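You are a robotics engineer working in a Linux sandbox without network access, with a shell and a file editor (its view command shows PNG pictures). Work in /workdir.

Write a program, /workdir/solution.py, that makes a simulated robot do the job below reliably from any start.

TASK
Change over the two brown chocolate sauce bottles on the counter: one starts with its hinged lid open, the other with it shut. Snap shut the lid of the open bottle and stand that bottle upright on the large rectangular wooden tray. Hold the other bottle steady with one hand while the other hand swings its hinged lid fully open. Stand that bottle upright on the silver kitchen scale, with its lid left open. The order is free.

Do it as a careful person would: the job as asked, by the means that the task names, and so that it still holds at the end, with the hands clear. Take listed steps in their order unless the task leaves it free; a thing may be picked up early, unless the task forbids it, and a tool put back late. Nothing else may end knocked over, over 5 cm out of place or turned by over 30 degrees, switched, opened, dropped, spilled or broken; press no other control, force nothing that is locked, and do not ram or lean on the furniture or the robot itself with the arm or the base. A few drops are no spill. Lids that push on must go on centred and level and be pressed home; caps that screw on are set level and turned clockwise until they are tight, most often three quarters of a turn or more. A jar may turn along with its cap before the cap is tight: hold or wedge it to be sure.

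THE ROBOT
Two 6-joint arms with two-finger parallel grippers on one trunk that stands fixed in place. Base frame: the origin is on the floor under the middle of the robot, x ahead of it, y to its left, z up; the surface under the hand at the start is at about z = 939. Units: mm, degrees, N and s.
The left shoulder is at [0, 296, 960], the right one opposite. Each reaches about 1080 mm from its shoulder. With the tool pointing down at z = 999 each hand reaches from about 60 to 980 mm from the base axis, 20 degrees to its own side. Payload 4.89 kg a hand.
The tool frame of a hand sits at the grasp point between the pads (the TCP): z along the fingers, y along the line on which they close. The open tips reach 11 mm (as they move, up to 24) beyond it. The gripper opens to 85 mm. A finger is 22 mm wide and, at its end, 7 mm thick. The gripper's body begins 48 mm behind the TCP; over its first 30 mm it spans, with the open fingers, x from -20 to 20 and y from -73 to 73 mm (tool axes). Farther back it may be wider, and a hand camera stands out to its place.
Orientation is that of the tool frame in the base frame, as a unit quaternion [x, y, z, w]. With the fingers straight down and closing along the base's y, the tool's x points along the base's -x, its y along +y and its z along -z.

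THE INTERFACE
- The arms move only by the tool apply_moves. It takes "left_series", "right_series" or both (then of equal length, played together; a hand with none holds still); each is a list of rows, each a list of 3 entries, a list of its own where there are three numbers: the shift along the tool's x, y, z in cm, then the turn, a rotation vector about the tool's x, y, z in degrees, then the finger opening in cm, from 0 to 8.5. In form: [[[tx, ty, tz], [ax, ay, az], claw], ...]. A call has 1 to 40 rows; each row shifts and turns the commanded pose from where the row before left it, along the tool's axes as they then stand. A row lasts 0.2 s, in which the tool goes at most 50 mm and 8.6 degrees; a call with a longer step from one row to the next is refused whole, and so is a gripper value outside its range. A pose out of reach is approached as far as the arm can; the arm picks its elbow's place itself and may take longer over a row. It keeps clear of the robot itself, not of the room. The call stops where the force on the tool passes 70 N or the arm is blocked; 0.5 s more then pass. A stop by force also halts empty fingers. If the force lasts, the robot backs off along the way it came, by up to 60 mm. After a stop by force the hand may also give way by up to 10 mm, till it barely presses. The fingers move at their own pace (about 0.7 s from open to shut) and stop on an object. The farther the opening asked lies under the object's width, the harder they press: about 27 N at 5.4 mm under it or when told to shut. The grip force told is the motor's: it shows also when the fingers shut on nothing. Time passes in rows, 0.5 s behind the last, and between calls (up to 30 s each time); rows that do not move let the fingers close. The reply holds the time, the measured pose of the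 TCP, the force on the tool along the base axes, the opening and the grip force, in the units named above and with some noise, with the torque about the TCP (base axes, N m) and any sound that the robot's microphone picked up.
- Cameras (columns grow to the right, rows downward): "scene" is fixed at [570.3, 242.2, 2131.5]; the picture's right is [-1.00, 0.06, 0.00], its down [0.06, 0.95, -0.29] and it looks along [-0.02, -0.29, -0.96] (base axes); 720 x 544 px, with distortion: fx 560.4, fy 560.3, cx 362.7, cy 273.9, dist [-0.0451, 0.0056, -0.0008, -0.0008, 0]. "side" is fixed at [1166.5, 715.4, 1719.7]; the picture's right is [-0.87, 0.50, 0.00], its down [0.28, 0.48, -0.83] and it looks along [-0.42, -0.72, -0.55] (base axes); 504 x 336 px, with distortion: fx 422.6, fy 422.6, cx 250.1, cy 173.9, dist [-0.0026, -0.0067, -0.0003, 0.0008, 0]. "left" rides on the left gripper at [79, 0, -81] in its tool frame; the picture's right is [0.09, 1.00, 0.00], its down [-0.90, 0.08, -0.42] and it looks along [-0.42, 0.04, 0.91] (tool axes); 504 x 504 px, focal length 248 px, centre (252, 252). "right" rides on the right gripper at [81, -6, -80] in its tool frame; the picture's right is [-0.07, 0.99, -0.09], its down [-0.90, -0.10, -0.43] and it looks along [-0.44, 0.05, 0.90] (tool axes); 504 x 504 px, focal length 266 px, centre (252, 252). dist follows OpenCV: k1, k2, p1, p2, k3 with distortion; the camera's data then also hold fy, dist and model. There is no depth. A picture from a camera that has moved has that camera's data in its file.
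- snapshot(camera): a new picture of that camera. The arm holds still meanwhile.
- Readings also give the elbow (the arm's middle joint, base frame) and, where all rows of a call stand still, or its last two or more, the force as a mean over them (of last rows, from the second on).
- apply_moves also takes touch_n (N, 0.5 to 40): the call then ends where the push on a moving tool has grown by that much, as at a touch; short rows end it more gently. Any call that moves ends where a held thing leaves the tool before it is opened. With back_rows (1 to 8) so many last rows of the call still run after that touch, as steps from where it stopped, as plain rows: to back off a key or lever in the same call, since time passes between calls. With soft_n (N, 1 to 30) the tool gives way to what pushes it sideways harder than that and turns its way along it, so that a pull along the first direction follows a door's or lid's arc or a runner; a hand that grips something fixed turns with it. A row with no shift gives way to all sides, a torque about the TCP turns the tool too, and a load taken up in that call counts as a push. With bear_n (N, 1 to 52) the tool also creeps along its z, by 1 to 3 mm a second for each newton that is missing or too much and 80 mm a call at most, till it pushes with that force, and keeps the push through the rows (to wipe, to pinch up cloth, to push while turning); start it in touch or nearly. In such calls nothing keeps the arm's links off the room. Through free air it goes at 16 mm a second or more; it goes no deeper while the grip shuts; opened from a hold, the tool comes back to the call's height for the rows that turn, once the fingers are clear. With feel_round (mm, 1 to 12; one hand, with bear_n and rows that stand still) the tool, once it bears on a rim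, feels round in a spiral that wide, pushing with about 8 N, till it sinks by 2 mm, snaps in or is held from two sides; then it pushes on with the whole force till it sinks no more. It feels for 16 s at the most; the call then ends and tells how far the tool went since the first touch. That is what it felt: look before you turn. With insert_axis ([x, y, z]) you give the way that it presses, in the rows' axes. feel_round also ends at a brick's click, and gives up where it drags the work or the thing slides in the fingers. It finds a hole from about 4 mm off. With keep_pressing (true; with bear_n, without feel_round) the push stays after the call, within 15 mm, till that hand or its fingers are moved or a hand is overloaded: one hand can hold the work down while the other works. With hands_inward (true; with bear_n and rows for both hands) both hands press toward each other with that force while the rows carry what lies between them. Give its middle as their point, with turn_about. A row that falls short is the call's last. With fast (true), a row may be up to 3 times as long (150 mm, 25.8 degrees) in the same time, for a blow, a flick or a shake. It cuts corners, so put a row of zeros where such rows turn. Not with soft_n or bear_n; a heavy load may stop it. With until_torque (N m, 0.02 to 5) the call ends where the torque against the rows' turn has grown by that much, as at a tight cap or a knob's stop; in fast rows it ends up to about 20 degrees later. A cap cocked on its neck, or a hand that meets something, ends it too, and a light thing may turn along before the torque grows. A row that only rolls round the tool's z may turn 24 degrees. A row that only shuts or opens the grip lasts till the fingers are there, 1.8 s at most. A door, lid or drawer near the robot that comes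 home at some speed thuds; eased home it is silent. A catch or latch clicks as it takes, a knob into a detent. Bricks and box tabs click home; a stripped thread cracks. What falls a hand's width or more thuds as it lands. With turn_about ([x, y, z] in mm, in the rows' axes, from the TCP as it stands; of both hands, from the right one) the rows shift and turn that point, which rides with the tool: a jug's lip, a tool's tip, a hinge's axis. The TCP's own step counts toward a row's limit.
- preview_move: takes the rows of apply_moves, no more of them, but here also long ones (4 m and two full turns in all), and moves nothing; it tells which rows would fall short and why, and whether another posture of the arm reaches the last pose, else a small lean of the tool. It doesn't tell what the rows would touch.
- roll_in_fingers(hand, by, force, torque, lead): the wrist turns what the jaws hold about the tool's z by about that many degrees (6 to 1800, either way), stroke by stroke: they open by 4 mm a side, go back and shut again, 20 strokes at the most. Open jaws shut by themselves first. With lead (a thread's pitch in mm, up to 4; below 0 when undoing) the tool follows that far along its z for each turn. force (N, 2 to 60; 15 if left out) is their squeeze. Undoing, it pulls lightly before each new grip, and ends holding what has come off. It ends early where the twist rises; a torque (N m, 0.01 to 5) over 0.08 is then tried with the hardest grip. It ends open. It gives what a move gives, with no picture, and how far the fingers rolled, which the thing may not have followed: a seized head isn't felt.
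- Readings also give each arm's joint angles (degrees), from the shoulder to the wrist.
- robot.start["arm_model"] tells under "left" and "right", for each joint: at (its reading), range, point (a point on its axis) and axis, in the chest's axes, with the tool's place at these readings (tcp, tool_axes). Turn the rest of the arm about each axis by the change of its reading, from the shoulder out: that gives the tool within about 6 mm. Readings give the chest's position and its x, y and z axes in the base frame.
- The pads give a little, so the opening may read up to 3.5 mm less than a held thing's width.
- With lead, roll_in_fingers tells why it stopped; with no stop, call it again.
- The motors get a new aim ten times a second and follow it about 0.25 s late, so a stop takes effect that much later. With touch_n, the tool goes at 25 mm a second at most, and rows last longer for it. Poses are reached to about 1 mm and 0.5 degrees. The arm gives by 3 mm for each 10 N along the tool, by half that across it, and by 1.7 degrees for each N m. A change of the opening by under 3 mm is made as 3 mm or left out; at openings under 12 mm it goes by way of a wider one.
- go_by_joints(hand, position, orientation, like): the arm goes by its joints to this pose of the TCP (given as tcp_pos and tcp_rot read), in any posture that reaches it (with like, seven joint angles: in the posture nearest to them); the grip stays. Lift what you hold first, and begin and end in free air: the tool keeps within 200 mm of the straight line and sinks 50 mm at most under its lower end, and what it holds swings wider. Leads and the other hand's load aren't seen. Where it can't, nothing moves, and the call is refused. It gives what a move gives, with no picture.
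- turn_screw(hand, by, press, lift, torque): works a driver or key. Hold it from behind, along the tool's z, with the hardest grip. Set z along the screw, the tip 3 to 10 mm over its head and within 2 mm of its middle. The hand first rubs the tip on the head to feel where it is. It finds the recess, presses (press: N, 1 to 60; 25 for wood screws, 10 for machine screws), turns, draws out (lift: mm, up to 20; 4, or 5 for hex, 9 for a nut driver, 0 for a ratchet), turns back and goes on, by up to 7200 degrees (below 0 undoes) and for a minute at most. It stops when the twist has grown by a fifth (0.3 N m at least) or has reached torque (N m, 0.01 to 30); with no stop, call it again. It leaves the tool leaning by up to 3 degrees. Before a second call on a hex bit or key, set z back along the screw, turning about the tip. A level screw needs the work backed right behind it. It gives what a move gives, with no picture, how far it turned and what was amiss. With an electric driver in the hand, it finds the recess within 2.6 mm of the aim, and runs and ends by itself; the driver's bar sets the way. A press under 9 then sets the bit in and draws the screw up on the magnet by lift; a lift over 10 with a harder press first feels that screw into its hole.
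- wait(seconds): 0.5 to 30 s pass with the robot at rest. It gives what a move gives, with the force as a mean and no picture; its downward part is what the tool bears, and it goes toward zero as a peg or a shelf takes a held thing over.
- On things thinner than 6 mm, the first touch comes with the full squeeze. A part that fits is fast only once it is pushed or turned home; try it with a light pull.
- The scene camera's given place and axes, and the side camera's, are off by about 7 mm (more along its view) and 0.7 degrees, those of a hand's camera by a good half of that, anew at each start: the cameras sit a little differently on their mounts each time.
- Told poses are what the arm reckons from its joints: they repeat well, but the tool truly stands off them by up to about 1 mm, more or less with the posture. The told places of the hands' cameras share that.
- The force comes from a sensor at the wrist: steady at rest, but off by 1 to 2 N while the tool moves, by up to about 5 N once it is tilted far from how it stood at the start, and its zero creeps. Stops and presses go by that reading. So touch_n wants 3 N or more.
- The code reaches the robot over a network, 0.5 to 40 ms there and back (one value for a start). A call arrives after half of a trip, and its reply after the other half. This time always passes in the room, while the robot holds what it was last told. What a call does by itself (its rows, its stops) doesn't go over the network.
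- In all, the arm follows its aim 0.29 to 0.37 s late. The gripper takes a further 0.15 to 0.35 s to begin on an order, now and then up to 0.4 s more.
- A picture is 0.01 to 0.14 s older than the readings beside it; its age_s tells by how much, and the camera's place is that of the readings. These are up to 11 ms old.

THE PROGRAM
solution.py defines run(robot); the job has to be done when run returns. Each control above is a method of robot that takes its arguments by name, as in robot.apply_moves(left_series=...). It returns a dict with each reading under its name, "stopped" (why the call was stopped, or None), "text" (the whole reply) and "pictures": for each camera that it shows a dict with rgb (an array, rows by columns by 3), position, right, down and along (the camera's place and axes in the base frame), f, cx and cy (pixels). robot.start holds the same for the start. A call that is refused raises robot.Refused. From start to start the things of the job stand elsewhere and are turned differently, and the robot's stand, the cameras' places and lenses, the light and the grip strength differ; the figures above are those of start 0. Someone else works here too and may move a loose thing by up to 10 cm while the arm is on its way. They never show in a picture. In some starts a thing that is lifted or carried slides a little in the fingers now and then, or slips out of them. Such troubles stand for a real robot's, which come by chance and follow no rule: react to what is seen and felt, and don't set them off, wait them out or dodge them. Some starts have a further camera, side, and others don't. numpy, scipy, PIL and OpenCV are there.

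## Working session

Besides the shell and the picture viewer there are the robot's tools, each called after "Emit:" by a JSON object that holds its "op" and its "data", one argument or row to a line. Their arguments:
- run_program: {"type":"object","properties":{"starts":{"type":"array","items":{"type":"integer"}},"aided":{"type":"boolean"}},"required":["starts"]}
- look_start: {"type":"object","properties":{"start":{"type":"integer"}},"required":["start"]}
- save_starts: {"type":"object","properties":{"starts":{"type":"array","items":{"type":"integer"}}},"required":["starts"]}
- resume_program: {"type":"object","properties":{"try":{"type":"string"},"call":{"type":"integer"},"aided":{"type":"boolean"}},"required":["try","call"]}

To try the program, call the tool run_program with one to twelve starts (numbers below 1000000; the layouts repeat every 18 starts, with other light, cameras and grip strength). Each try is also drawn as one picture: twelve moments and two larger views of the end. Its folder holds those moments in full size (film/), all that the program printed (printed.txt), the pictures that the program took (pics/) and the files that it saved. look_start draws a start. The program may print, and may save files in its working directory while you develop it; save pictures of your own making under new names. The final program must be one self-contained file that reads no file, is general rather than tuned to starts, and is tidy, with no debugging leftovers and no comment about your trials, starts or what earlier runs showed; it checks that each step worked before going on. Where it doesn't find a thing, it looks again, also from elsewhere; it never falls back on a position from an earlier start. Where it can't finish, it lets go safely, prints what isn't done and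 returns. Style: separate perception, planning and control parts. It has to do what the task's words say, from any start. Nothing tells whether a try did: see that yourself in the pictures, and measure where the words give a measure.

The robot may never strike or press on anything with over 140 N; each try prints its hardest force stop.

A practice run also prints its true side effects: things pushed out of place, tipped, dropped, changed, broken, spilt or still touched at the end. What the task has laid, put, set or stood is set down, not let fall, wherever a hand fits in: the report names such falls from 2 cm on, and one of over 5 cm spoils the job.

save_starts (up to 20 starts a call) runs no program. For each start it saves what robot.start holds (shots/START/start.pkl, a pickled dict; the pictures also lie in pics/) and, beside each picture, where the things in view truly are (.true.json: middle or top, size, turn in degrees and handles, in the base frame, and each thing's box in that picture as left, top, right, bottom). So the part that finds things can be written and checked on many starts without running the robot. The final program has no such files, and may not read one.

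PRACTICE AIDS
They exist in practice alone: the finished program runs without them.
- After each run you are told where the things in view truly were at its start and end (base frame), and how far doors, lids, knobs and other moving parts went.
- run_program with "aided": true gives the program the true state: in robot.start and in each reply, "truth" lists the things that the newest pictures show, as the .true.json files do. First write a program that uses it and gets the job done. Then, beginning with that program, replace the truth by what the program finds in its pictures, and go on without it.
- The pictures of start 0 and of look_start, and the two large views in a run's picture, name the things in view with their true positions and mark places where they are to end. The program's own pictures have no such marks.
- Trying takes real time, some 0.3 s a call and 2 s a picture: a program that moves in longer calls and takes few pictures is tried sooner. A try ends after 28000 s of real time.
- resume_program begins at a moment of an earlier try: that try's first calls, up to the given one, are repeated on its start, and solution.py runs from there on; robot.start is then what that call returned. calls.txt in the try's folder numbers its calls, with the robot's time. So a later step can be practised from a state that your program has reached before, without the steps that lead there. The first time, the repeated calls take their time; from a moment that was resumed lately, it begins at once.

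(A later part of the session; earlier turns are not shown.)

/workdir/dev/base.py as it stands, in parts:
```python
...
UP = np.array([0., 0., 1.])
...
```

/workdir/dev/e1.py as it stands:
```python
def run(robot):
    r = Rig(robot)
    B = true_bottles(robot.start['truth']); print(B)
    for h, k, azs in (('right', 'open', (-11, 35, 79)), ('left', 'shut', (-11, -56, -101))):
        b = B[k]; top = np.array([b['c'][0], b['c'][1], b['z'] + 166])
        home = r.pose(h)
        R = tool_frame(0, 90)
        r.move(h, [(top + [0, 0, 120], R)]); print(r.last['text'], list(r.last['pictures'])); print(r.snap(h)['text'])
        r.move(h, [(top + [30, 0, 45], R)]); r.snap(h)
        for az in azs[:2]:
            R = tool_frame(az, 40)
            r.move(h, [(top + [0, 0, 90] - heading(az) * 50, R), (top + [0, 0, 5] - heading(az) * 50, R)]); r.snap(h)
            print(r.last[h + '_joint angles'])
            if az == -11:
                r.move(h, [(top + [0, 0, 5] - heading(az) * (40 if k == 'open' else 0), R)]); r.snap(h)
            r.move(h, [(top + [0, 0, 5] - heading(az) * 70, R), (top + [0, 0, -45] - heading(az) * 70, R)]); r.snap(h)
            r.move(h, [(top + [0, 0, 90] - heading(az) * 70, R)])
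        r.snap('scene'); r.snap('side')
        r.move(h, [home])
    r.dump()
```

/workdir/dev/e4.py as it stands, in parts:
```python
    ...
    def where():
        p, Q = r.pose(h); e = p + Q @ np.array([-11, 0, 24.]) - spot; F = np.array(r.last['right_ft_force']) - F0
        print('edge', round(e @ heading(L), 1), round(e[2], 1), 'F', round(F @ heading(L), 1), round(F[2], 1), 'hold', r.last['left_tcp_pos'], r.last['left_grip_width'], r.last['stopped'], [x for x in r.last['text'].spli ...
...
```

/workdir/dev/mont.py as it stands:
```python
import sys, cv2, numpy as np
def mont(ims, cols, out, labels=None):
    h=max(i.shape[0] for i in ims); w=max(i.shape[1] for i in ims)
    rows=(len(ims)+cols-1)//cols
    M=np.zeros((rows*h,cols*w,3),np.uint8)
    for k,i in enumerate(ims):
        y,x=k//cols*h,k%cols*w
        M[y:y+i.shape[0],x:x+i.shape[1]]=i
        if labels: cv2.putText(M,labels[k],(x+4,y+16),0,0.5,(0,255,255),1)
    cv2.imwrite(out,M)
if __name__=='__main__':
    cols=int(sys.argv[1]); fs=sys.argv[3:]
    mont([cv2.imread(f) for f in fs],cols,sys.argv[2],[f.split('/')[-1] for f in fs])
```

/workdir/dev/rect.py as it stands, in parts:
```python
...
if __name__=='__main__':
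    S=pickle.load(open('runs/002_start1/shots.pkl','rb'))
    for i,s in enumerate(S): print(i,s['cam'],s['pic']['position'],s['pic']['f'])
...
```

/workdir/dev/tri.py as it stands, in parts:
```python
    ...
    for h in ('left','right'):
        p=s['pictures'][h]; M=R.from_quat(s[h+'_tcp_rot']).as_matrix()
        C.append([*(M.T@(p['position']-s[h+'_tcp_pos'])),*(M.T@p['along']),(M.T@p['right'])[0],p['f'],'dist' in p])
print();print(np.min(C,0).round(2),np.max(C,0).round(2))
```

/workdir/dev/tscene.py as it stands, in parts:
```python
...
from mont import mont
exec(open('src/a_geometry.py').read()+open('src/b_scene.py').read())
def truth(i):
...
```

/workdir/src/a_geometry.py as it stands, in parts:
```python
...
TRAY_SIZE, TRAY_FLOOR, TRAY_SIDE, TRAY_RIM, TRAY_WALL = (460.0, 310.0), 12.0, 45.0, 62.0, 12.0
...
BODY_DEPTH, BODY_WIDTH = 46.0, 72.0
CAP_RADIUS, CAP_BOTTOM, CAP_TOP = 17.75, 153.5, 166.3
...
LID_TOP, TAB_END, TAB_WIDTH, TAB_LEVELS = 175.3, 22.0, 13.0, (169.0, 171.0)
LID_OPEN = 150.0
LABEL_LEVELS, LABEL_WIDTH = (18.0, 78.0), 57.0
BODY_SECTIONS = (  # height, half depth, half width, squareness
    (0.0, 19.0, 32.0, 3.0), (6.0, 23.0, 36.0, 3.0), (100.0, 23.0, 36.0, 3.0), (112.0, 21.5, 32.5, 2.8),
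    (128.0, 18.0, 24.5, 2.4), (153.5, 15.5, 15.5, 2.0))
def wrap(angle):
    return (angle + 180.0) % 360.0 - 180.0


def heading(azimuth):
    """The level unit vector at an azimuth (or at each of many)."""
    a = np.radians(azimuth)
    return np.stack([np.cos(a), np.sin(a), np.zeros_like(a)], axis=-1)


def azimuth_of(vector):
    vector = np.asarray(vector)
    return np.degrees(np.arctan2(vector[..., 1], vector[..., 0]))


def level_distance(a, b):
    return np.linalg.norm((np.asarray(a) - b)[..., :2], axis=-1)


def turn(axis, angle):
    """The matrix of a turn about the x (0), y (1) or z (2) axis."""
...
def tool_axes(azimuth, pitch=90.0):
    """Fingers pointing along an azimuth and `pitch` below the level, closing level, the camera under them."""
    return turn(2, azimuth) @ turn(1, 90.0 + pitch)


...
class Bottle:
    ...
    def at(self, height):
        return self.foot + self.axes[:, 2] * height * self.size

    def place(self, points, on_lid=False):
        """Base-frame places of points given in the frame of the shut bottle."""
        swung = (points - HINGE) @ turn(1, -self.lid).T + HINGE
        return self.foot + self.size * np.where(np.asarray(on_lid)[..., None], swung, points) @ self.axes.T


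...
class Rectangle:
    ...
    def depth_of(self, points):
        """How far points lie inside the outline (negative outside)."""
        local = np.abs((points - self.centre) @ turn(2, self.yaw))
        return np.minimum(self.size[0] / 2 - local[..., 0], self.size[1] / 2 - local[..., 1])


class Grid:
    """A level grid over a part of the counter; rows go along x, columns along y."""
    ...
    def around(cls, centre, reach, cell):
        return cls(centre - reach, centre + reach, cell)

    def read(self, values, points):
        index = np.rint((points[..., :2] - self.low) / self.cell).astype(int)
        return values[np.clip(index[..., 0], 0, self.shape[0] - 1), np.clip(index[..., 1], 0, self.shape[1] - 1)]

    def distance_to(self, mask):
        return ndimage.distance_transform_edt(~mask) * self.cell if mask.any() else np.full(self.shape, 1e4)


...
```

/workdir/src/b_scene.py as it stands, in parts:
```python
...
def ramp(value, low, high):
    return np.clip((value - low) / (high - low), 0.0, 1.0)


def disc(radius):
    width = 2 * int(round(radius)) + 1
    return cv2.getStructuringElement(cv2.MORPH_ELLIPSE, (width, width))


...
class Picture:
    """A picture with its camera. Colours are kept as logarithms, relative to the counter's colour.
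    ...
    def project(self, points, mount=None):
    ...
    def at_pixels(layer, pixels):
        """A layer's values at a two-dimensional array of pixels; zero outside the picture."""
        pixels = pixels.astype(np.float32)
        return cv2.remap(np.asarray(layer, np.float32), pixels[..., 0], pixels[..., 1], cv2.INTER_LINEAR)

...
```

```bash
cd /workdir/src; cat > d_plan.py <<'EOF'
# ======================================================================================================
# Planning: the arms' reach and clearance, grasps, lid strokes, and where to work and to set down
# ======================================================================================================

WIDE_OPEN = 85.0
TRAVEL_HEIGHT = 250.0      # above what a bottle stands on: clears a lid that stands straight up
CLUTTER_HEIGHT = 160.0     # taken for all that isn't part of the job
CARRY_GAP = 14.0           # between a carried bottle and what it passes over
TIP_EDGE = np.array([-11.0, 0.0, 24.0])  # the upper edge of the shut fingertips, in tool axes
HOLD_PITCH, SHUT_PITCH, PRY_PITCH = 42.0, 40.0, 20.0


@dataclass(frozen=True, eq=False)
class Pose:
    """A pose of the tool with the fingers closing level; `position` may hold many places at once."""
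    position: np.ndarray
    azimuth: float
    pitch: float = 90.0

    @property
    def axes(self):
        return tool_axes(self.azimuth, self.pitch)

    def moved(self, shift):
        return replace(self, position=self.position + shift)

    def backed(self, distance):
        return self.moved(-distance * self.axes[:, 2])

    def raised_to(self, z):
        return replace(self, position=np.maximum(self.position, [-np.inf, -np.inf, z]))

    def toward(self, other, share):
        return Pose(self.position + share * (other.position - self.position),
                    self.azimuth + share * (other.azimuth - self.azimuth),
                    self.pitch + share * (other.pitch - self.pitch))


@dataclass(frozen=True)
class Grasp:
    """A way to hold an upright bottle; the azimuth counts from the bottle's front."""
    azimuth: float
    pitch: float
    height: float
    short_of_axis: float
    width: float
    opening: float

    def pose(self, foot, front, size):
        azimuth = front + self.azimuth
        return Pose(foot + size * (UP * self.height - heading(azimuth) * self.short_of_axis), azimuth, self.pitch)

    @property
    def run_up(self):
        return 75.0 if self.height < CAP_BOTTOM else 55.0


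def cap_grasp(azimuth, pitch=90.0):
    return Grasp(azimuth, pitch, 172.0, 0.0, 2 * CAP_RADIUS, 66.0)


def body_grasp(azimuth):
    return Grasp(azimuth, HOLD_PITCH, 91.0, 12.0, BODY_DEPTH, WIDE_OPEN)


SHIFTING_GRASPS = ([(cap_grasp(a), 0.0) for a in (0.0, 180.0)] + [(body_grasp(a), 100.0) for a in (90.0, -90.0)]
                   + [(cap_grasp(a, 70.0), 150.0) for a in (0.0, 180.0)])  # each with its cost


class ArmModel:
    """One arm in the posture that it starts in: elbow up, wrist not flipped."""

    def __init__(self, hand, start):
        model, chest_axes = start["arm_model"][hand], np.array(start["chest axes"])
        points = start["chest position"] + np.array(model["point"] + [model["tcp"]]) @ chest_axes
        axes = np.array(model["axis"]) @ chest_axes
        self.side, self.base = SIDE[hand], points[0]
        self.limits = np.delete(np.array(model["range"]), 2, axis=0)
        self.upper_arm = np.linalg.norm(np.cross(points[3] - points[1], axes[1]))
        self.forearm = np.linalg.norm(np.cross(points[4] - points[3], axes[1]))
        self.forearm_offset, self.wrist_offset = (points[[4, 5]] - points[0]) @ axes[1]
        self.wrist_link = abs((points[6] - points[5]) @ axes[5])
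        self.tool_length = abs((points[7] - points[5]) @ axes[6])

    def swing(self, pose):
        """The azimuth of the plane in which the arm bends."""
        reach = pose.backed(self.tool_length).position - self.base
        span = np.maximum(level_distance(reach, 0.0), abs(self.wrist_offset) + 1.0)
        return azimuth_of(reach) - np.degrees(np.arcsin(self.wrist_offset / span))

    def unwound(self, pose):
        """The same pose, its azimuth counted so that the last joint is within half a turn of its middle."""
        swing = float(self.swing(pose))
        return replace(pose, azimuth=swing + wrap(pose.azimuth - swing))

    def posture(self, pose):
        """Whether the pose is well within the joints' ranges, and the places of the elbow and wrist."""
        tool, swing = pose.axes, self.swing(pose)
        ahead, left = heading(swing), heading(swing + 90.0)
        link = np.cross(tool[:, 2], left)
        link /= np.maximum(np.linalg.norm(link, axis=-1, keepdims=True), 1e-6)
        wrist = pose.backed(self.tool_length).position - self.wrist_link * link
        out, high = np.sum((wrist - self.base) * ahead, axis=-1), (wrist - self.base)[..., 2]
        a, b = self.upper_arm, self.forearm
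        bend = np.arccos(np.clip((out ** 2 + high ** 2 - a * a - b * b) / (2 * a * b), -1.0, 1.0))
        lean = np.arctan2(out, high) - np.arctan2(b * np.sin(bend), a + b * np.cos(bend))
        nod = lean + bend + np.arctan2(link[..., 2], np.sum(link * ahead, axis=-1))
        sway = np.arccos(np.clip(-self.side * left @ tool[:, 2], -1.0, 1.0))
        roll = self.side * np.arctan2(-link @ tool[:, 1], -link @ tool[:, 0])
        joints = np.degrees(np.stack([-self.side * np.radians(swing), lean, bend, nod, sway, roll], axis=-1))
        margin = np.array([5.0, 5.0, 14.0, 5.0, 12.0, 8.0])
        fine = np.all((joints > self.limits[:, 0] + margin) & (joints < self.limits[:, 1] - margin), axis=-1)
        elbow = (self.base + self.forearm_offset * left
                 + a * (np.sin(lean)[..., None] * ahead + np.cos(lean)[..., None] * UP))
        return fine & (joints[..., 4] > 22.0) & (out > 120.0), elbow, wrist, left

    def reaches(self, *poses):
        return np.all(np.broadcast_arrays(*(self.posture(pose)[0] for pose in poses)), axis=0)

    def spheres(self, pose, opening=WIDE_OPEN):
        """Spheres (x, y, z, radius) that cover the fingers (the first eight), hand, camera, wrist and forearm."""
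        half = opening / 2
        finger = [(half + 3, 14 - 0.15 * opening, 15), (half + 7, -6 - 0.15 * opening, 17),
                  (half + 20, -42, 22), (36 + 0.2 * opening, -68, 25)]
        hand = np.array([(0, sign * y, z, r) for y, z, r in finger for sign in (-1, 1)]
                        + [(0, 0, -72, 30), (0, 0, -110, 44), (0, 0, -150, 44), (0, 0, -195, 46), (0, 0, -242, 52),
                           (0, 0, -275, 46), (50, 0, -95, 14), (84, 0, -88, 21)], float)
        centres = list(np.moveaxis(pose.position[..., None, :] + hand[:, :3] @ pose.axes.T, -2, 0))
        _, elbow, wrist, left = self.posture(pose)
        across = (self.forearm_offset - self.wrist_offset) * left
        centres += [wrist + share * across for share in (0.0, 0.5, 1.0, 1.25)]
        centres += [elbow + share * (wrist + across - elbow) for share in (0.8, 0.6, 0.4, 0.2, 0.0)]
        radii = np.concatenate([hand[:, 3], [62, 48, 55, 50], [48, 48, 50, 56, 70]])
        centres = np.stack(centres, axis=-2)
        return np.concatenate([centres, np.broadcast_to(radii[:, None], (*centres.shape[:-1], 1))], axis=-1)


def gap_between(spheres, others):
    distance = np.linalg.norm(spheres[..., :, None, :3] - others[..., None, :, :3], axis=-1)
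    return (distance - spheres[..., :, None, 3] - others[..., None, :, 3]).min(axis=(-2, -1))


class Obstacles:
    """What stands on the counter, as flat-topped outlines of a few heights."""

    def __init__(self, scene, bottles):
        self.counter_z = scene.counter_z
        in_tray = scene.tray.depth_of(ROOM.points)
        outlines = [(scene.scale.depth_of(ROOM.points) > -8.0, SCALE_TOP + 3.0), (in_tray > 0.0, TRAY_FLOOR),
                    ((in_tray > -8.0) & (in_tray < TRAY_WALL + 8.0), TRAY_RIM), (scene.clutter, CLUTTER_HEIGHT)]
        for bottle in bottles:
            for points, on_lid in (BODY_POINTS, False), (LID_POINTS, True):
                points = bottle.place(points, on_lid)
                mask = np.zeros(ROOM.shape, np.uint8)
                cells = np.rint((points[:, :2] - ROOM.low) / ROOM.cell)[:, ::-1]
                cv2.fillConvexPoly(mask, cv2.convexHull(np.int32(cells)), 1)
                outlines.append((mask > 0, points[:, 2].max() - self.counter_z))
        self.levels = [(ROOM.distance_to(mask), self.counter_z + height) for mask, height in outlines]

    def clearance(self, spheres):
        gaps = [np.hypot(ROOM.read(distance, spheres), np.maximum(spheres[..., 2] - top, 0.0))
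                for distance, top in self.levels]
        return (np.min(gaps + [spheres[..., 2] - self.counter_z], axis=0) - spheres[..., 3]).min(axis=-1)

    def room_around(self, feet):
        """The level distance from a bottle's foot to the nearest thing that rises above that foot."""
        return np.min([np.where(feet[..., 2] < top - 4.0, ROOM.read(distance, feet), 1e4)
                       for distance, top in self.levels], axis=0)


def shortfall(value, wanted):
    return np.maximum(wanted - value, 0.0)


def crowding(clearance):
    """A cost that grows slowly as a clearance gets small, and steeply once it is almost gone."""
    return 3.0 * shortfall(clearance, 35.0) + 100.0 * shortfall(clearance, 10.0)


def tip_pose(foot, push, pitch, ahead, height, size=1.0):
    """Shut fingers pointing along `push`, their upper edge `ahead` of a bottle's axis and `height` over its foot."""
    edge = foot + size * (heading(push) * ahead + UP * height)
    return Pose(edge - tool_axes(push, pitch) @ TIP_EDGE, push, pitch)


@dataclass(frozen=True, eq=False)
class WorkPlan:
    """Where a bottle is to stand for the work on its lid, and who takes it there with which grasp, if anyone."""
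    foot: np.ndarray
    front: float
    holder: str
    hold: Grasp
    mover: str = None
    grasp: Grasp = None


def work_cost(arms, obstacles, holder, hold, feet, front, size, stroke):
    """The cost of holding a bottle at each of these places, while the other hand does `stroke` on its lid."""
    pose = hold.pose(feet, front, size)
    poses = (pose, pose.backed(hold.run_up), pose.backed(hold.run_up).raised_to(feet[0, 2] + TRAVEL_HEIGHT))
    holding = arms[holder].spheres(pose)
    fine = arms[holder].reaches(*poses)
    gap = np.min([obstacles.clearance(arms[holder].spheres(p)) for p in poses], axis=0)
    if stroke is not None:
        arm = arms[OTHER[holder]]
        push, pitch = (front + 180.0, PRY_PITCH) if stroke == "open" else (front, SHUT_PITCH)
        for ahead, height in ((-85.0, TRAVEL_HEIGHT), (-85.0, 158.0), (-20.0, 158.0), (45.0, 190.0)):
            tip = tip_pose(feet, push, pitch, ahead, height, size)
            spheres = arm.spheres(tip, 0.0)
            fine = fine & arm.reaches(tip)
            gap = np.min([gap, obstacles.clearance(spheres), gap_between(spheres[:, 8:], holding[:, 8:])], axis=0)
    slant = abs(wrap(pose.azimuth + 45.0 * SIDE[holder]))
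    return np.where(fine, crowding(gap) + 2.0 * slant + 20.0 * shortfall(30.0, slant) * (stroke is not None), np.inf)


def shift_cost(arm, obstacles, grasp, bottle, feet, front):
    """The cost of taking a bottle in a straight line to each of these places."""
    take, put = grasp.pose(bottle.foot, bottle.front, bottle.size), grasp.pose(feet, front, bottle.size)
    poses = [take, take.backed(grasp.run_up), put, put.backed(grasp.run_up)]
    if not arm.reaches(*poses[:2]):
        return np.full(len(feet), np.inf)
    cost = sum(crowding(obstacles.clearance(arm.spheres(pose, grasp.opening))) for pose in poses) / 2
    shares = np.linspace(0.0, 1.0, 12)[:, None, None]
    room = obstacles.room_around(bottle.foot + shares * (feet - bottle.foot)).min(axis=0)
    cost = cost + 200.0 * (room < min(60.0, obstacles.room_around(bottle.foot)) - 3.0)
    cost = cost + 0.1 * level_distance(bottle.foot, arm.base) + 0.5 * level_distance(feet, bottle.foot)
    return np.where(arm.reaches(*poses), cost, np.inf)


def plan_work(arms, scene, obstacles, bottle, holder, stroke):
    """The best way to get a bottle into the holder's hand, with room for `stroke` ("open", "shut" or None)."""
    options = []
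    for side in (90.0, -90.0):
        hold = body_grasp(side)
        cost = work_cost(arms, obstacles, holder, hold, bottle.foot[None], bottle.front, bottle.size, stroke)[0]
        options.append((cost, WorkPlan(bottle.foot, bottle.front, holder, hold)))
    feet = Grid((420.0, -420.0), (860.0, 421.0), 15.0).points.reshape(-1, 3) + UP * scene.counter_z
    room, inland = obstacles.room_around(feet), scene.counter.depth_of(feet)
    free = (room > 55.0) & (inland > 65.0)
    feet, tight = feet[free], (2.0 * shortfall(room, 95.0) + 1.5 * shortfall(inland, 140.0))[free]
    hold = body_grasp(SIDE[holder] * (90.0 if stroke == "open" else -90.0))
    for slant in (20.0, 32.0, 45.0, 58.0, 70.0) if len(feet) else ():
        front = wrap(-SIDE[holder] * slant - hold.azimuth)
        working = tight + work_cost(arms, obstacles, holder, hold, feet, front, bottle.size, stroke)
        for mover in HANDS:
            for grasp, extra in SHIFTING_GRASPS:
                cost = working + extra + shift_cost(arms[mover], obstacles, grasp, bottle, feet, front)
                best = np.argmin(cost)
                options.append((cost[best] + 15.0 * (mover != holder),
                                WorkPlan(feet[best], front, holder, hold, mover, grasp)))
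    cost, plan = min(options, key=lambda option: option[0])
    return plan if cost < 2000.0 else None


def plan_setdown(arms, hands, scene, obstacles, goal, size):
    """The best hand, place for the bottle's foot and azimuth of the holding hand, on the "tray" or the "scale"."""
    if goal == "scale":
        feet, off_centre = scene.pan[None], 0.0
    else:
        feet = Grid.around(scene.tray.centre, 240.0, 8.0).points.reshape(-1, 3) + UP * (scene.counter_z + TRAY_FLOOR)
        feet = feet[scene.tray.depth_of(feet) > TRAY_WALL + BODY_WIDTH / 2 + 10.0]
        off_centre = 0.3 * level_distance(feet, scene.tray.centre) + 6.0 * shortfall(scene.tray.depth_of(feet), 100.0)
    options = []
    for hand in hands:
        for azimuth in np.arange(-100.0, 101.0, 10.0):
            hold = body_grasp(0.0)
            pose = hold.pose(feet, azimuth, size)
            poses = (pose, pose.backed(hold.run_up), pose.moved(UP * (TRAY_RIM + CARRY_GAP - TRAY_FLOOR)))
            gap = np.min([obstacles.clearance(arms[hand].spheres(p)) for p in poses], axis=0)
            cost = (off_centre + crowding(gap) + 0.5 * np.abs(wrap(azimuth - azimuth_of(feet - arms[hand].base)))
                    + 0.2 * level_distance(feet, arms[hand].base) + 1e4 * (obstacles.room_around(feet) < 37.0))
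            cost = np.where(arms[hand].reaches(*poses), cost, np.inf)
            options.append((cost.min(), hand, feet[np.argmin(cost)], azimuth))
    cost, *plan = min(options, key=lambda option: option[0])
    return plan if cost < 2500.0 else None


def carry_height(arm, obstacles, take, put, start, end):
    """The lowest height of the foot at which a bottle and the hand that holds it get from start to end."""
    take, put = arm.unwound(take), arm.unwound(put)
    shares = np.linspace(0.0, 1.0, 25)
    room = min(50.0, obstacles.room_around(start) - 4.0, obstacles.room_around(end) - 4.0)
    lowest = max(start[2], end[2])
    for top in sorted({lowest} | {top for _, top in obstacles.levels if top > lowest}):
        feet = (start + shares[:, None] * (end - start)) * [1, 1, 0] + UP * top
        z = top + CARRY_GAP
        poses = [take.moved(UP * (z - start[2])).toward(put.moved(UP * (z - end[2])), share) for share in shares]
        gaps = [obstacles.clearance(arm.spheres(pose, BODY_DEPTH)) for pose in poses]
        if obstacles.room_around(feet).min() > max(room, 20.0) and min(gaps) >= min(12.0, gaps[0], gaps[-1]):
            break
    return z


def view_pose(arm, foot, azimuth, height, pitch=90.0):
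    """A reachable pose, as near as may be to the one asked for, that shows a bottle to the hand's camera."""
    outward = float(azimuth_of(foot - arm.base))
    for change in np.arange(0.0, 61.0, 5.0):
        tilted = max(pitch - change, 40.0)
        for share in (1.0, 0.75, 0.5) if change < 40.0 else (0.25, 0.0):
            turned = outward + share * wrap(azimuth - outward)
            back = (height - 130.0) * np.tan(np.radians(0.8 * (90.0 - tilted)))
            pose = Pose(foot + UP * height - heading(turned) * back, turned, tilted)
            if arm.reaches(pose):
                return pose
    return None


def rest_pose(hand, counter_z):
    return Pose(np.array([330.0, SIDE[hand] * 330.0, counter_z + 330.0]), 0.0)


EOF
cat > e_arms.py <<'EOF'
# ======================================================================================================
# Control: moving the arms
# ======================================================================================================

class Trouble(Exception):
    """A step didn't work as planned; the job looks afresh and tries again."""


class Arms:
    """Takes the hands through poses, and keeps their latest readings."""

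    ROW_SHIFT, ROW_TURN, ROWS_PER_CALL = 40.0, 8.0, 40

    def __init__(self, robot):
        self.robot, self.reading = robot, robot.start
        self.models = {hand: ArmModel(hand, robot.start) for hand in HANDS}
        self.opening = {hand: min(self.width(hand), WIDE_OPEN) for hand in HANDS}
        self.aim = {hand: self.measured(hand) for hand in HANDS}

    def measured(self, hand):
        return (np.array(self.reading[f"{hand}_tcp_pos"], float),
                Rotation.from_quat(self.reading[f"{hand}_tcp_rot"]).as_matrix())

    def pose(self, hand, aimed=False):
        position, axes = self.aim[hand] if aimed else self.measured(hand)
        azimuth = float(azimuth_of(axes[:, 1])) - 90.0
        pitch = np.degrees(np.arctan2(-axes[2, 2], axes[:, 2] @ heading(azimuth)))
        return self.models[hand].unwound(Pose(position, azimuth, pitch))

    def width(self, hand):
        return self.reading[f"{hand}_grip_width"]

    def force(self, hand):
        return np.array(self.reading[f"{hand}_ft_force"], float)

    def spheres(self, hand):
        return self.models[hand].spheres(self.pose(hand), self.width(hand))

    def heard(self, sound):
        return sound in self.reading["text"].lower()

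    def move(self, hand, poses, step=ROW_SHIFT, opening=None, loaded=False):
        """Go through the poses. A `loaded` hand presses on something, and goes on from its aim, not its place."""
        if opening is not None:
            self.opening[hand] = opening
        if self._play({hand: self._rows(hand, poses, step, loaded)}):
            raise Trouble(f"the {hand} arm was {self.reading['stopped']}")
        if not loaded and np.linalg.norm(self.measured(hand)[0] - poses[-1].position) > 10.0:
            raise Trouble(f"the {hand} arm fell short of its aim")

    def move_both(self, poses):
        if self._play({hand: self._rows(hand, poses[hand], self.ROW_SHIFT, False) for hand in HANDS}):
            raise Trouble(f"the arms were {self.reading['stopped']}")

    def feel(self, hand, poses, force, step, loaded=False):
        """Go through the poses till the push on the tool has grown by `force`; tells whether it did."""
        return self._play({hand: self._rows(hand, poses, step, loaded)}, touch_n=force)

    def grip(self, hand, opening):
        self.opening[hand] = opening
        self.settle(hand)

    def settle(self, hand):
        self._play({hand: [self._still(hand)] * 3})

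    def _still(self, hand):
        return [[0.0, 0.0, 0.0], [0.0, 0.0, 0.0], self.opening[hand] / 10.0]

    def _rows(self, hand, poses, step, loaded):
        if not loaded:
            self.aim[hand] = self.measured(hand)
        (position, axes), last, rows = self.aim[hand], self.pose(hand, aimed=True), []
        for pose in map(self.models[hand].unwound, poses):
            angle = np.hypot(pose.azimuth - last.azimuth, pose.pitch - last.pitch)
            count = int(max(np.linalg.norm(pose.position - last.position) / step, angle / self.ROW_TURN)) + 1
            for index in range(1, count + 1):
                target = last.toward(pose, index / count)
                twist = Rotation.from_matrix(axes.T @ target.axes).as_rotvec(degrees=True)
                twist *= min(1.0, 8.5 / max(np.linalg.norm(twist), 1e-9))
                shift = axes.T @ (target.position - position)
                rows.append([(shift / 10.0).tolist(), twist.tolist(), self.opening[hand] / 10.0])
                position, axes = target.position, axes @ Rotation.from_rotvec(twist, degrees=True).as_matrix()
            last = pose
        self.aim[hand] = position, axes
        return rows

    def _play(self, rows, **options):
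        """Send rows for one or both hands; tells whether the robot stopped early."""
        count = max(map(len, rows.values()))
        rows = {hand: series + [self._still(hand)] * (count - len(series)) for hand, series in rows.items()}
        for first in range(0, count, self.ROWS_PER_CALL):
            series = {f"{hand}_series": rows[hand][first:first + self.ROWS_PER_CALL] for hand in rows}
            try:
                self.reading = self.robot.apply_moves(**series, **options)
            except self.robot.Refused as refusal:
                raise Trouble(f"a move was refused ({refusal})") from refusal
            if self.reading["stopped"]:
                self.aim.update({hand: self.measured(hand) for hand in rows})
                return True
        return False


EOF
cd ..; cat > dev/tik.py <<'EOF'
import pickle
exec(''.join(open(f'src/{f}.py').read() for f in ('a_geometry','b_scene','d_plan')).replace("        margin = np.array([5.0","        print(joints.round(1))\n        margin = np.array([5.0"))
st=pickle.load(open('shots/1/start.pkl','rb'))
for s in pickle.load(open('runs/002_start1/shots.pkl','rb'))[::3]+pickle.load(open('runs/002_start1/shots.pkl','rb'))[14:15]:
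    h=s['cam']; r=s['read']; A=Rotation.from_quat(r[h+'_tcp_rot']).as_matrix()
    az=float(azimuth_of(A[:,1]))-90; p=np.degrees(np.arctan2(-A[2,2],A[:,2]@heading(az)))
    P=Pose(np.array(r[h+'_tcp_pos']),az,p); m=ArmModel(h,st)
    print(h,np.abs(P.axes-A).max().round(3),m.posture(P)[1].round(),r[h+'_elbow'],r[h+'_joint angles'])
EOF
python3 dev/tik.py
```

```text
[15.9 25.2 46.5 71.6 90.  15.9]
right 0.0 [ 232. -364. 1345.] [233.1, -363.0, 1343.9] [15.9, 25.3, 0.0, 46.4, 71.5, 90.0, 15.9]
[ 28.1   9.4 107.9 159.9 118.8  27.7]
right 0.004 [ 118. -381. 1379.] [117.9, -381.0, 1379.0] [28.2, 9.5, 0.0, 107.8, 159.7, 119.0, 27.6]
[  4.1   1.5 126.  172.8  67.  -21.1]
right 0.004 [  71. -412. 1385.] [71.0, -412.1, 1384.9] [4.0, 1.6, 0.0, 126.0, 172.8, 66.8, -21.0]
[20.7 31.5 36.7 68.2 90.  20.8]
left 0.0 [ 265.  335. 1322.] [265.9, 335.1, 1322.0] [20.6, 31.6, 0.0, 36.5, 68.1, 90.1, 20.7]
[ 24.2  13.7 103.9 166.7 100.1   8.6]
left 0.002 [ 149.  372. 1373.] [149.1, 372.0, 1373.1] [24.2, 13.7, 0.0, 103.9, 166.7, 100.1, 8.7]
[  2.7   7.5 117.3 160.5  52.  -40.6]
left 0.0 [ 115.  411. 1381.] [115.0, 410.0, 1381.0] [2.6, 7.5, 0.0, 117.2, 160.3, 52.0, -40.7]
[  4.6   6.  110.6 153.   53.4 -38.9]
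left 0.007 [ 104.  410. 1383.] [103.7, 409.0, 1382.7] [4.7, 6.0, 0.0, 110.7, 153.4, 53.6, -39.0]
```

```bash
cd /workdir/src; cat > c_bottle.py <<'EOF'
# ======================================================================================================
# Perception: the bottles, by fitting their outline to pictures
# ======================================================================================================

def section(height, half_depth, half_width, squareness=2.0):
    c, s, _ = heading(np.arange(0.0, 360.0, 11.25)).T
    radius = (np.abs(c) ** squareness + np.abs(s) ** squareness) ** (-1.0 / squareness)
    return np.column_stack([half_depth * radius * c, half_width * radius * s, np.full_like(c, height)])


def bottle_model():
    """The corners of the bottle's convex parts, which of them ride on the lid, and each part's share of them.

    The last part is the white label on the hinge's side.
    """
    body = [section(*row) for row in BODY_SECTIONS]
    cap = [section(height, CAP_RADIUS, CAP_RADIUS) for height in (CAP_BOTTOM, CAP_TOP)]
    lid = [cap[1], section(LID_TOP - 1.2, CAP_RADIUS, CAP_RADIUS), section(LID_TOP, CAP_RADIUS - 1.2, CAP_RADIUS - 1.2)]
    tab = [[x, y * TAB_WIDTH / 2, z] for x in (CAP_RADIUS - 2.0, TAB_END) for y in (-1, 1) for z in TAB_LEVELS]
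    label = np.vstack([section(height, *BODY_SECTIONS[1][1:]) for height in LABEL_LEVELS])
    label = label[(label[:, 0] < 0) & (np.abs(label[:, 1]) <= LABEL_WIDTH / 2)]
    parts = [np.vstack(part) for part in (body[:4], body[3:5], body[4:], cap, lid, tab, label)]
    ends = np.cumsum([0] + [len(part) for part in parts])
    on_lid = np.zeros(ends[-1], bool)
    on_lid[ends[4]:ends[6]] = True
    return np.vstack(parts), on_lid, [slice(a, b) for a, b in zip(ends, ends[1:])]


CORNERS, ON_LID, PARTS = bottle_model()


class BottleView:
    """A picture with the layers that tell the bottles' dark red plastic from the counter, tray and robot."""

    def __init__(self, picture, tray, counter_z):
        self.picture, self.seen = picture, picture.seen.copy()
        r, g, b = np.moveaxis(np.exp(picture.colour), 2, 0)
        self.tone = r - 2.5 * g + 0.5 * b
        red, yellow = (cv2.GaussianBlur(layer, (0, 0), 1.0) for layer in (picture.red, picture.yellow))
        self.likeness = ramp(red, 0.04, 0.13) * ramp(-picture.light, 0.1, 0.35)
        box = [(x * (tray.size[0] / 2 + 15.0), y * (tray.size[1] / 2 + 15.0), counter_z + z)
               for x in (-1, 1) for y in (-1, 1) for z in (0.0, TRAY_RIM)]
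        over_tray = np.zeros(picture.shape, np.uint8)
        corners = picture.project(tray.centre + np.array(box) @ turn(2, tray.yaw).T)
        cv2.fillConvexPoly(over_tray, cv2.convexHull(np.int32(corners)), 1)
        wood = (over_tray > 0) & (red > 0.1) & (picture.light > -1.1) & (picture.seen > 0)
        if wood.sum() > 3000:
            hue = red - yellow
            unlike = (np.median(picture.light[wood]) - picture.light) / 1.2 + (hue - np.median(hue[wood])) / 0.35
            self.likeness *= np.where(over_tray, ramp(unlike, 0.35, 0.75), 1.0)

    def leave_out(self, bottle):
        """Take no more notice of the pixels that this other bottle covers."""
        self.seen *= 1 - cv2.dilate(silhouette(self.picture, bottle), disc(2))


def outlines(picture, bottle):
    """The pixels of all the model's corners and, for each part, the indices of those on its outline."""
    pixels = picture.project(bottle.place(CORNERS, ON_LID)).astype(np.float32)
    return pixels, [part.start + cv2.convexHull(pixels[part], returnPoints=False)[:, 0] for part in PARTS]


def silhouette(picture, bottle):
    pixels, hulls = outlines(picture, bottle)
    mask = np.zeros(picture.shape, np.uint8)
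    for hull in hulls:
        cv2.fillConvexPoly(mask, np.int32(np.rint(pixels[hull])), 1)
    return mask


def agreement(views, bottle):
    """How many more pixels speak for the bottle than against it, and how many show it at all."""
    total = area = 0.0
    for view in views:
        pixels, hulls = outlines(view.picture, bottle)
        left, top = np.clip(pixels.min(axis=0), 0, view.picture.shape[::-1]).astype(int)
        right, bottom = np.clip(pixels.max(axis=0) + 2, 0, view.picture.shape[::-1]).astype(int)
        if right > left and bottom > top:
            mask = np.zeros((bottom - top, right - left), np.uint8)
            for hull, value in zip(hulls, (1, 1, 1, 1, 1, 1, 2)):
                facing = (view.picture.position - bottle.foot) @ bottle.axes[:, 0] < -BODY_DEPTH / 2
                if value == 1 or facing:
                    cv2.fillConvexPoly(mask, np.int32(8 * (pixels[hull] - (left, top))), value, cv2.LINE_8, 3)
            seen, likeness = view.seen[top:bottom, left:right], view.likeness[top:bottom, left:right]
            votes = seen * (2.0 * likeness - 1.0)
            total += votes[mask == 1].sum() - (seen * likeness)[mask == 2].sum()
            area += seen[mask == 1].sum()
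    return total, area


def nudged(bottle, change):
    """The bottle shifted by change[:3], turned about its middle by change[3:6], with its lid and size changed."""
    spin = turn(0, change[3]) @ turn(1, change[4]) @ turn(2, change[5])
    middle = bottle.at(80.0)
    return Bottle(middle + spin @ (bottle.foot - middle) + change[:3], spin @ bottle.axes,
                  bottle.lid + change[6], bottle.size + change[7])


def climb(views, bottle, rounds=(8.0, 4.0, 2.0)):
    """Improve a bottle's level place, turn and lid angle by trial steps."""
    best = agreement(views, bottle)[0]
    for step in rounds:
        changes = [sign * step * gain * np.eye(8)[index]
                   for index, gain in ((0, 1.0), (1, 1.0), (5, 1.5), (6, 2.0)) for sign in (-1, 1)]
        for _ in range(6):
            before = best
            for change in changes:
                trial = nudged(bottle, change)
                score = agreement(views, trial)[0] if 0.0 <= trial.lid <= LID_OPEN else -np.inf
                if score > best:
                    best, bottle = score, trial
            if best == before:
                break
    return best, bottle


def standing_places(views, feet):
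    """For each of a grid of places, how much (-1 to 1) it looks as if a bottle stood there."""
    feet_in_rows = feet.reshape(feet.shape[0], -1, 1, 3)

    def likeness_at(offsets):
        total = weight = 0.0
        for view in views:
            pixels = view.picture.project(feet_in_rows + offsets).reshape(feet.shape[0], -1, 2)
            total = total + view.picture.at_pixels(view.likeness * view.seen, pixels)
            weight = weight + view.picture.at_pixels(view.seen, pixels)
        total, weight = (layer.reshape(*feet.shape[:2], -1).sum(axis=2) for layer in (total, weight))
        return total / np.maximum(weight, 0.6 * len(offsets))

    inside = np.vstack([section(height, 10.0, 10.0)[::8] for height in (10.0, 50.0, 90.0, 115.0, 140.0, 165.0)])
    return likeness_at(inside) - 0.8 * likeness_at(section(125.0, 62.0, 62.0)[::2])


def find_standing(views, feet, size):
    """The upright bottle that best explains the pictures, at or near one of a grid of places."""
    votes = standing_places(views, feet)
    foot = feet[np.unravel_index(np.argmax(cv2.GaussianBlur(votes, (0, 0), 1.0)), votes.shape)]
    trials = [Bottle(foot, turn(2, front), lid, size) for front in np.arange(0.0, 360.0, 20.0)
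              for lid in (10.0, 75.0, 140.0)]
    trials.sort(key=lambda bottle: -agreement(views, bottle)[0])
    trials = trials[:3] + [nudged(trials[0], 180.0 * np.eye(8)[5])]
    return max((climb(views, trial) for trial in trials), key=lambda found: found[0])[1]


def edge_matches(view, bottle, reach):
    """Points on the model's outline, their outward normals in the picture, and the edges found along these."""
    pixels, hulls = outlines(view.picture, bottle)
    first, second, shares = [], [], []
    for hull in hulls[:-1]:
        ring = np.append(hull, hull[0])
        run = np.append(0.0, np.cumsum(np.linalg.norm(np.diff(pixels[ring], axis=0), axis=1)))
        stations = np.interp(np.arange(0.7, run[-1], 2.5), run, np.arange(len(ring)))
        index = np.minimum(stations.astype(int), len(hull) - 1)
        first, second, shares = first + [ring[index]], second + [ring[index + 1]], shares + [stations - index]
    first, second, shares = np.concatenate(first), np.concatenate(second), np.concatenate(shares)[:, None]
    along = pixels[second] - pixels[first]
    spots = pixels[first] + shares * along
    normals = along[:, ::-1] * [1, -1] / np.maximum(np.linalg.norm(along, axis=1, keepdims=True), 1e-6)
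    points = CORNERS[first] + shares * (CORNERS[second] - CORNERS[first])
    usable = ~((points[:, 0] < 0) & (np.abs(points[:, 1]) < LABEL_WIDTH / 2 + 6.0)
               & (points[:, 2] > LABEL_LEVELS[0] - 6.0) & (points[:, 2] < LABEL_LEVELS[1] + 6.0))
    for hull in hulls[:-1]:
        sides = np.roll(pixels[hull], -1, axis=0) - pixels[hull]
        beside = (spots + 1.5 * normals)[:, None] - pixels[hull]
        usable &= (sides[:, 0] * beside[..., 1] - sides[:, 1] * beside[..., 0]).min(axis=1) < 0
    steps = np.arange(-reach - 1.0, reach + 1.01, 0.5)
    lines = spots[:, None] + steps[:, None] * normals[:, None]
    usable &= view.picture.at_pixels(view.seen, lines).min(axis=1) > 0.99
    tone = view.picture.at_pixels(view.tone, lines)
    fall = np.maximum(tone[:, :-4] - tone[:, 4:], 0.0)
    steps = steps[2:-2]
    peak = steps[np.argmax(fall * np.exp(-0.5 * (steps / reach) ** 2), axis=1)]
    around = fall ** 3 * (np.abs(steps - peak[:, None]) <= 1.5) + 1e-12
    offsets = around @ steps / around.sum(axis=1)
    weights = ramp(fall.max(axis=1), 0.04, 0.15)
    return [array[usable] for array in
            (points, ON_LID[first], normals, spots + offsets[:, None] * normals, weights)]


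def refine(views, bottle, spread, mount_spread=np.zeros(6), reaches=(8.0, 6.0, 4.0, 3.0, 2.5, 2.5)):
    """Fit the outline to the edges in pictures of one camera.

    `spread` and `mount_spread` tell how far each of the values (see `nudged` and `Picture`) may be off.
    Gives the bottle, the camera's mount and the share of the outline that lies on edges.
    """
    spreads, first_mount = np.append(spread, mount_spread), views[0].picture.mount
    values, share = np.zeros(14), 0.0

    def unpack(values):
        return nudged(bottle, values[:8] * spreads[:8]), first_mount + values[8:] * spreads[8:]

    def misses(values, matches):
        trial, mount = unpack(values)
        return np.concatenate([np.sum(normals * (view.picture.project(trial.place(points, on_lid), mount) - edges), 1)
                               for view, (points, on_lid, normals, edges, _) in zip(views, matches)])

    for reach in reaches:
        trial, mount = unpack(values)
        for view in views:
            view.picture.mount = mount
        matches = [edge_matches(view, trial, reach) for view in views]
        weights = np.concatenate([match[4] for match in matches])
        if weights.sum() < 15.0:
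            share = 0.0
            break
        for _ in range(3):
            miss = misses(values, matches)
            slopes = np.column_stack([(misses(values + 1e-3 * unit, matches) - miss) / 1e-3 for unit in np.eye(14)])
            weighted = slopes.T * weights / (1.0 + (miss / (0.4 * reach)) ** 2) / 2.0 ** 2
            values = values - np.linalg.solve(weighted @ slopes + np.eye(14), weighted @ miss + values)
        share = np.mean((np.abs(misses(values, matches)) < 1.5) & (weights > 0.2))
    for view in views:
        view.picture.mount = first_mount
    return *unpack(values), share


EOF
sed -i 's/for points, on_lid in (BODY_POINTS, False), (LID_POINTS, True):/for part in (~ON_LID, ON_LID):/; s/points = bottle.place(points, on_lid)$/points = bottle.place(CORNERS, ON_LID)[part]/' d_plan.py
sed -i '/^from scipy.optimize/d' a_geometry.py
cd ..; cat > dev/lib.py <<'EOF'
import pickle,sys,time,glob,os,json
sys.path.insert(0,'/workdir/dev')
from mont import mont
exec(''.join(open(f).read() for f in sorted(glob.glob('/workdir/src/[a-f]*.py'))))
np.set_printoptions(precision=1,suppress=True,linewidth=200)
def pose_of(r,h):
    A=Rotation.from_quat(r[h+'_tcp_rot']).as_matrix()
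    az=float(azimuth_of(A[:,1]))-90; p=np.degrees(np.arctan2(-A[2,2],A[:,2]@heading(az)))
    return Pose(np.array(r[h+'_tcp_pos']),az,p)
def draw(rgb,view,b,mount=None,size=400,layer=False,margin=25):
    p=view.picture; old=p.mount
    if mount is not None: p.mount=mount
    px,hulls=outlines(p,b); p.mount=old
    c=(px.min(0)+px.max(0))/2; r=(px.max(0)-px.min(0)).max()/2+margin; k=size/2/r
    M=np.float32([[k,0,size/2-k*c[0]],[0,k,size/2-k*c[1]]])
    src=(255*(rgb[...,::-1]/255.)**0.6).astype(np.uint8)
    if layer: src=np.uint8(255*np.dstack([view.likeness]*3))
    src[view.seen<0.5,0]=160
    im=cv2.warpAffine(src,M,(size,size),flags=cv2.INTER_CUBIC)
    for h in hulls: cv2.polylines(im,[np.int32(16*(px[h]*k+M[:,2]))],True,(0,255,0),1,cv2.LINE_AA,4)
    return im
EOF
cat > dev/tfit0.py <<'EOF'
exec(open('/workdir/dev/lib.py').read())
st=pickle.load(open('shots/1/start.pkl','rb')); S=pickle.load(open('runs/002_start1/shots.pkl','rb'))
tray=Rectangle(np.array([1007,65,0.]),-172,TRAY_SIZE); ims=[]
for ids,c in (([0,1,2,5],[651,-112,0]),([9,10,11,14],[655,53,0])):
    V=[]
    for i in ids:
        s=S[i];h=s['cam']
        V.append(BottleView(Picture(s['pic'],939.,None,ArmModel(h,st).spheres(pose_of(s['read'],h))[:9]),tray,939.))
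    t=time.time()
    b=find_standing(V[:2],Grid.around(np.array(c)+20.,130,5).points+UP*939,1.); print(b.foot,b.front,b.lid,agreement(V[:2],b),time.time()-t)
    b,m,q=refine(V,b,[20,20,10,0,0,20,20,.03],[4,4,6,.4,.4,.4],(12,12,8,8,6,4,3,2.5,2.5)); print(b.foot,b.front,b.lid,b.size,m,q,time.time()-t)
    ims+=[draw(S[i]['pic']['rgb'],v,b,m,480) for i,v in zip(ids,V)]
mont(ims,4,'v/a.png')
EOF
python3 dev/tfit0.py
```

```text
[ 656. -110.  939.] 78.0 147.0 (np.float32(14614.002), np.float32(17073.0)) 0.17090868949890137
[ 651.6 -113.3  938. ] 78.28819210293372 139.58345574927228 1.0304253827563932 [-3.3  0.5 -7.6  0.4  0.2  0.2] 0.7681017612524462 0.3282499313354492
[653.  58. 939.] 85.0 2.0 (np.float32(9302.439), np.float32(14014.0)) 0.1283574104309082
[656.3  54.4 940.3] 78.2720982673386 -0.07883848226664814 1.000353298885371 [ -0.6   3.9 -12.    0.3  -0.5  -0.2] 0.7668639053254438 0.28009533882141113
```

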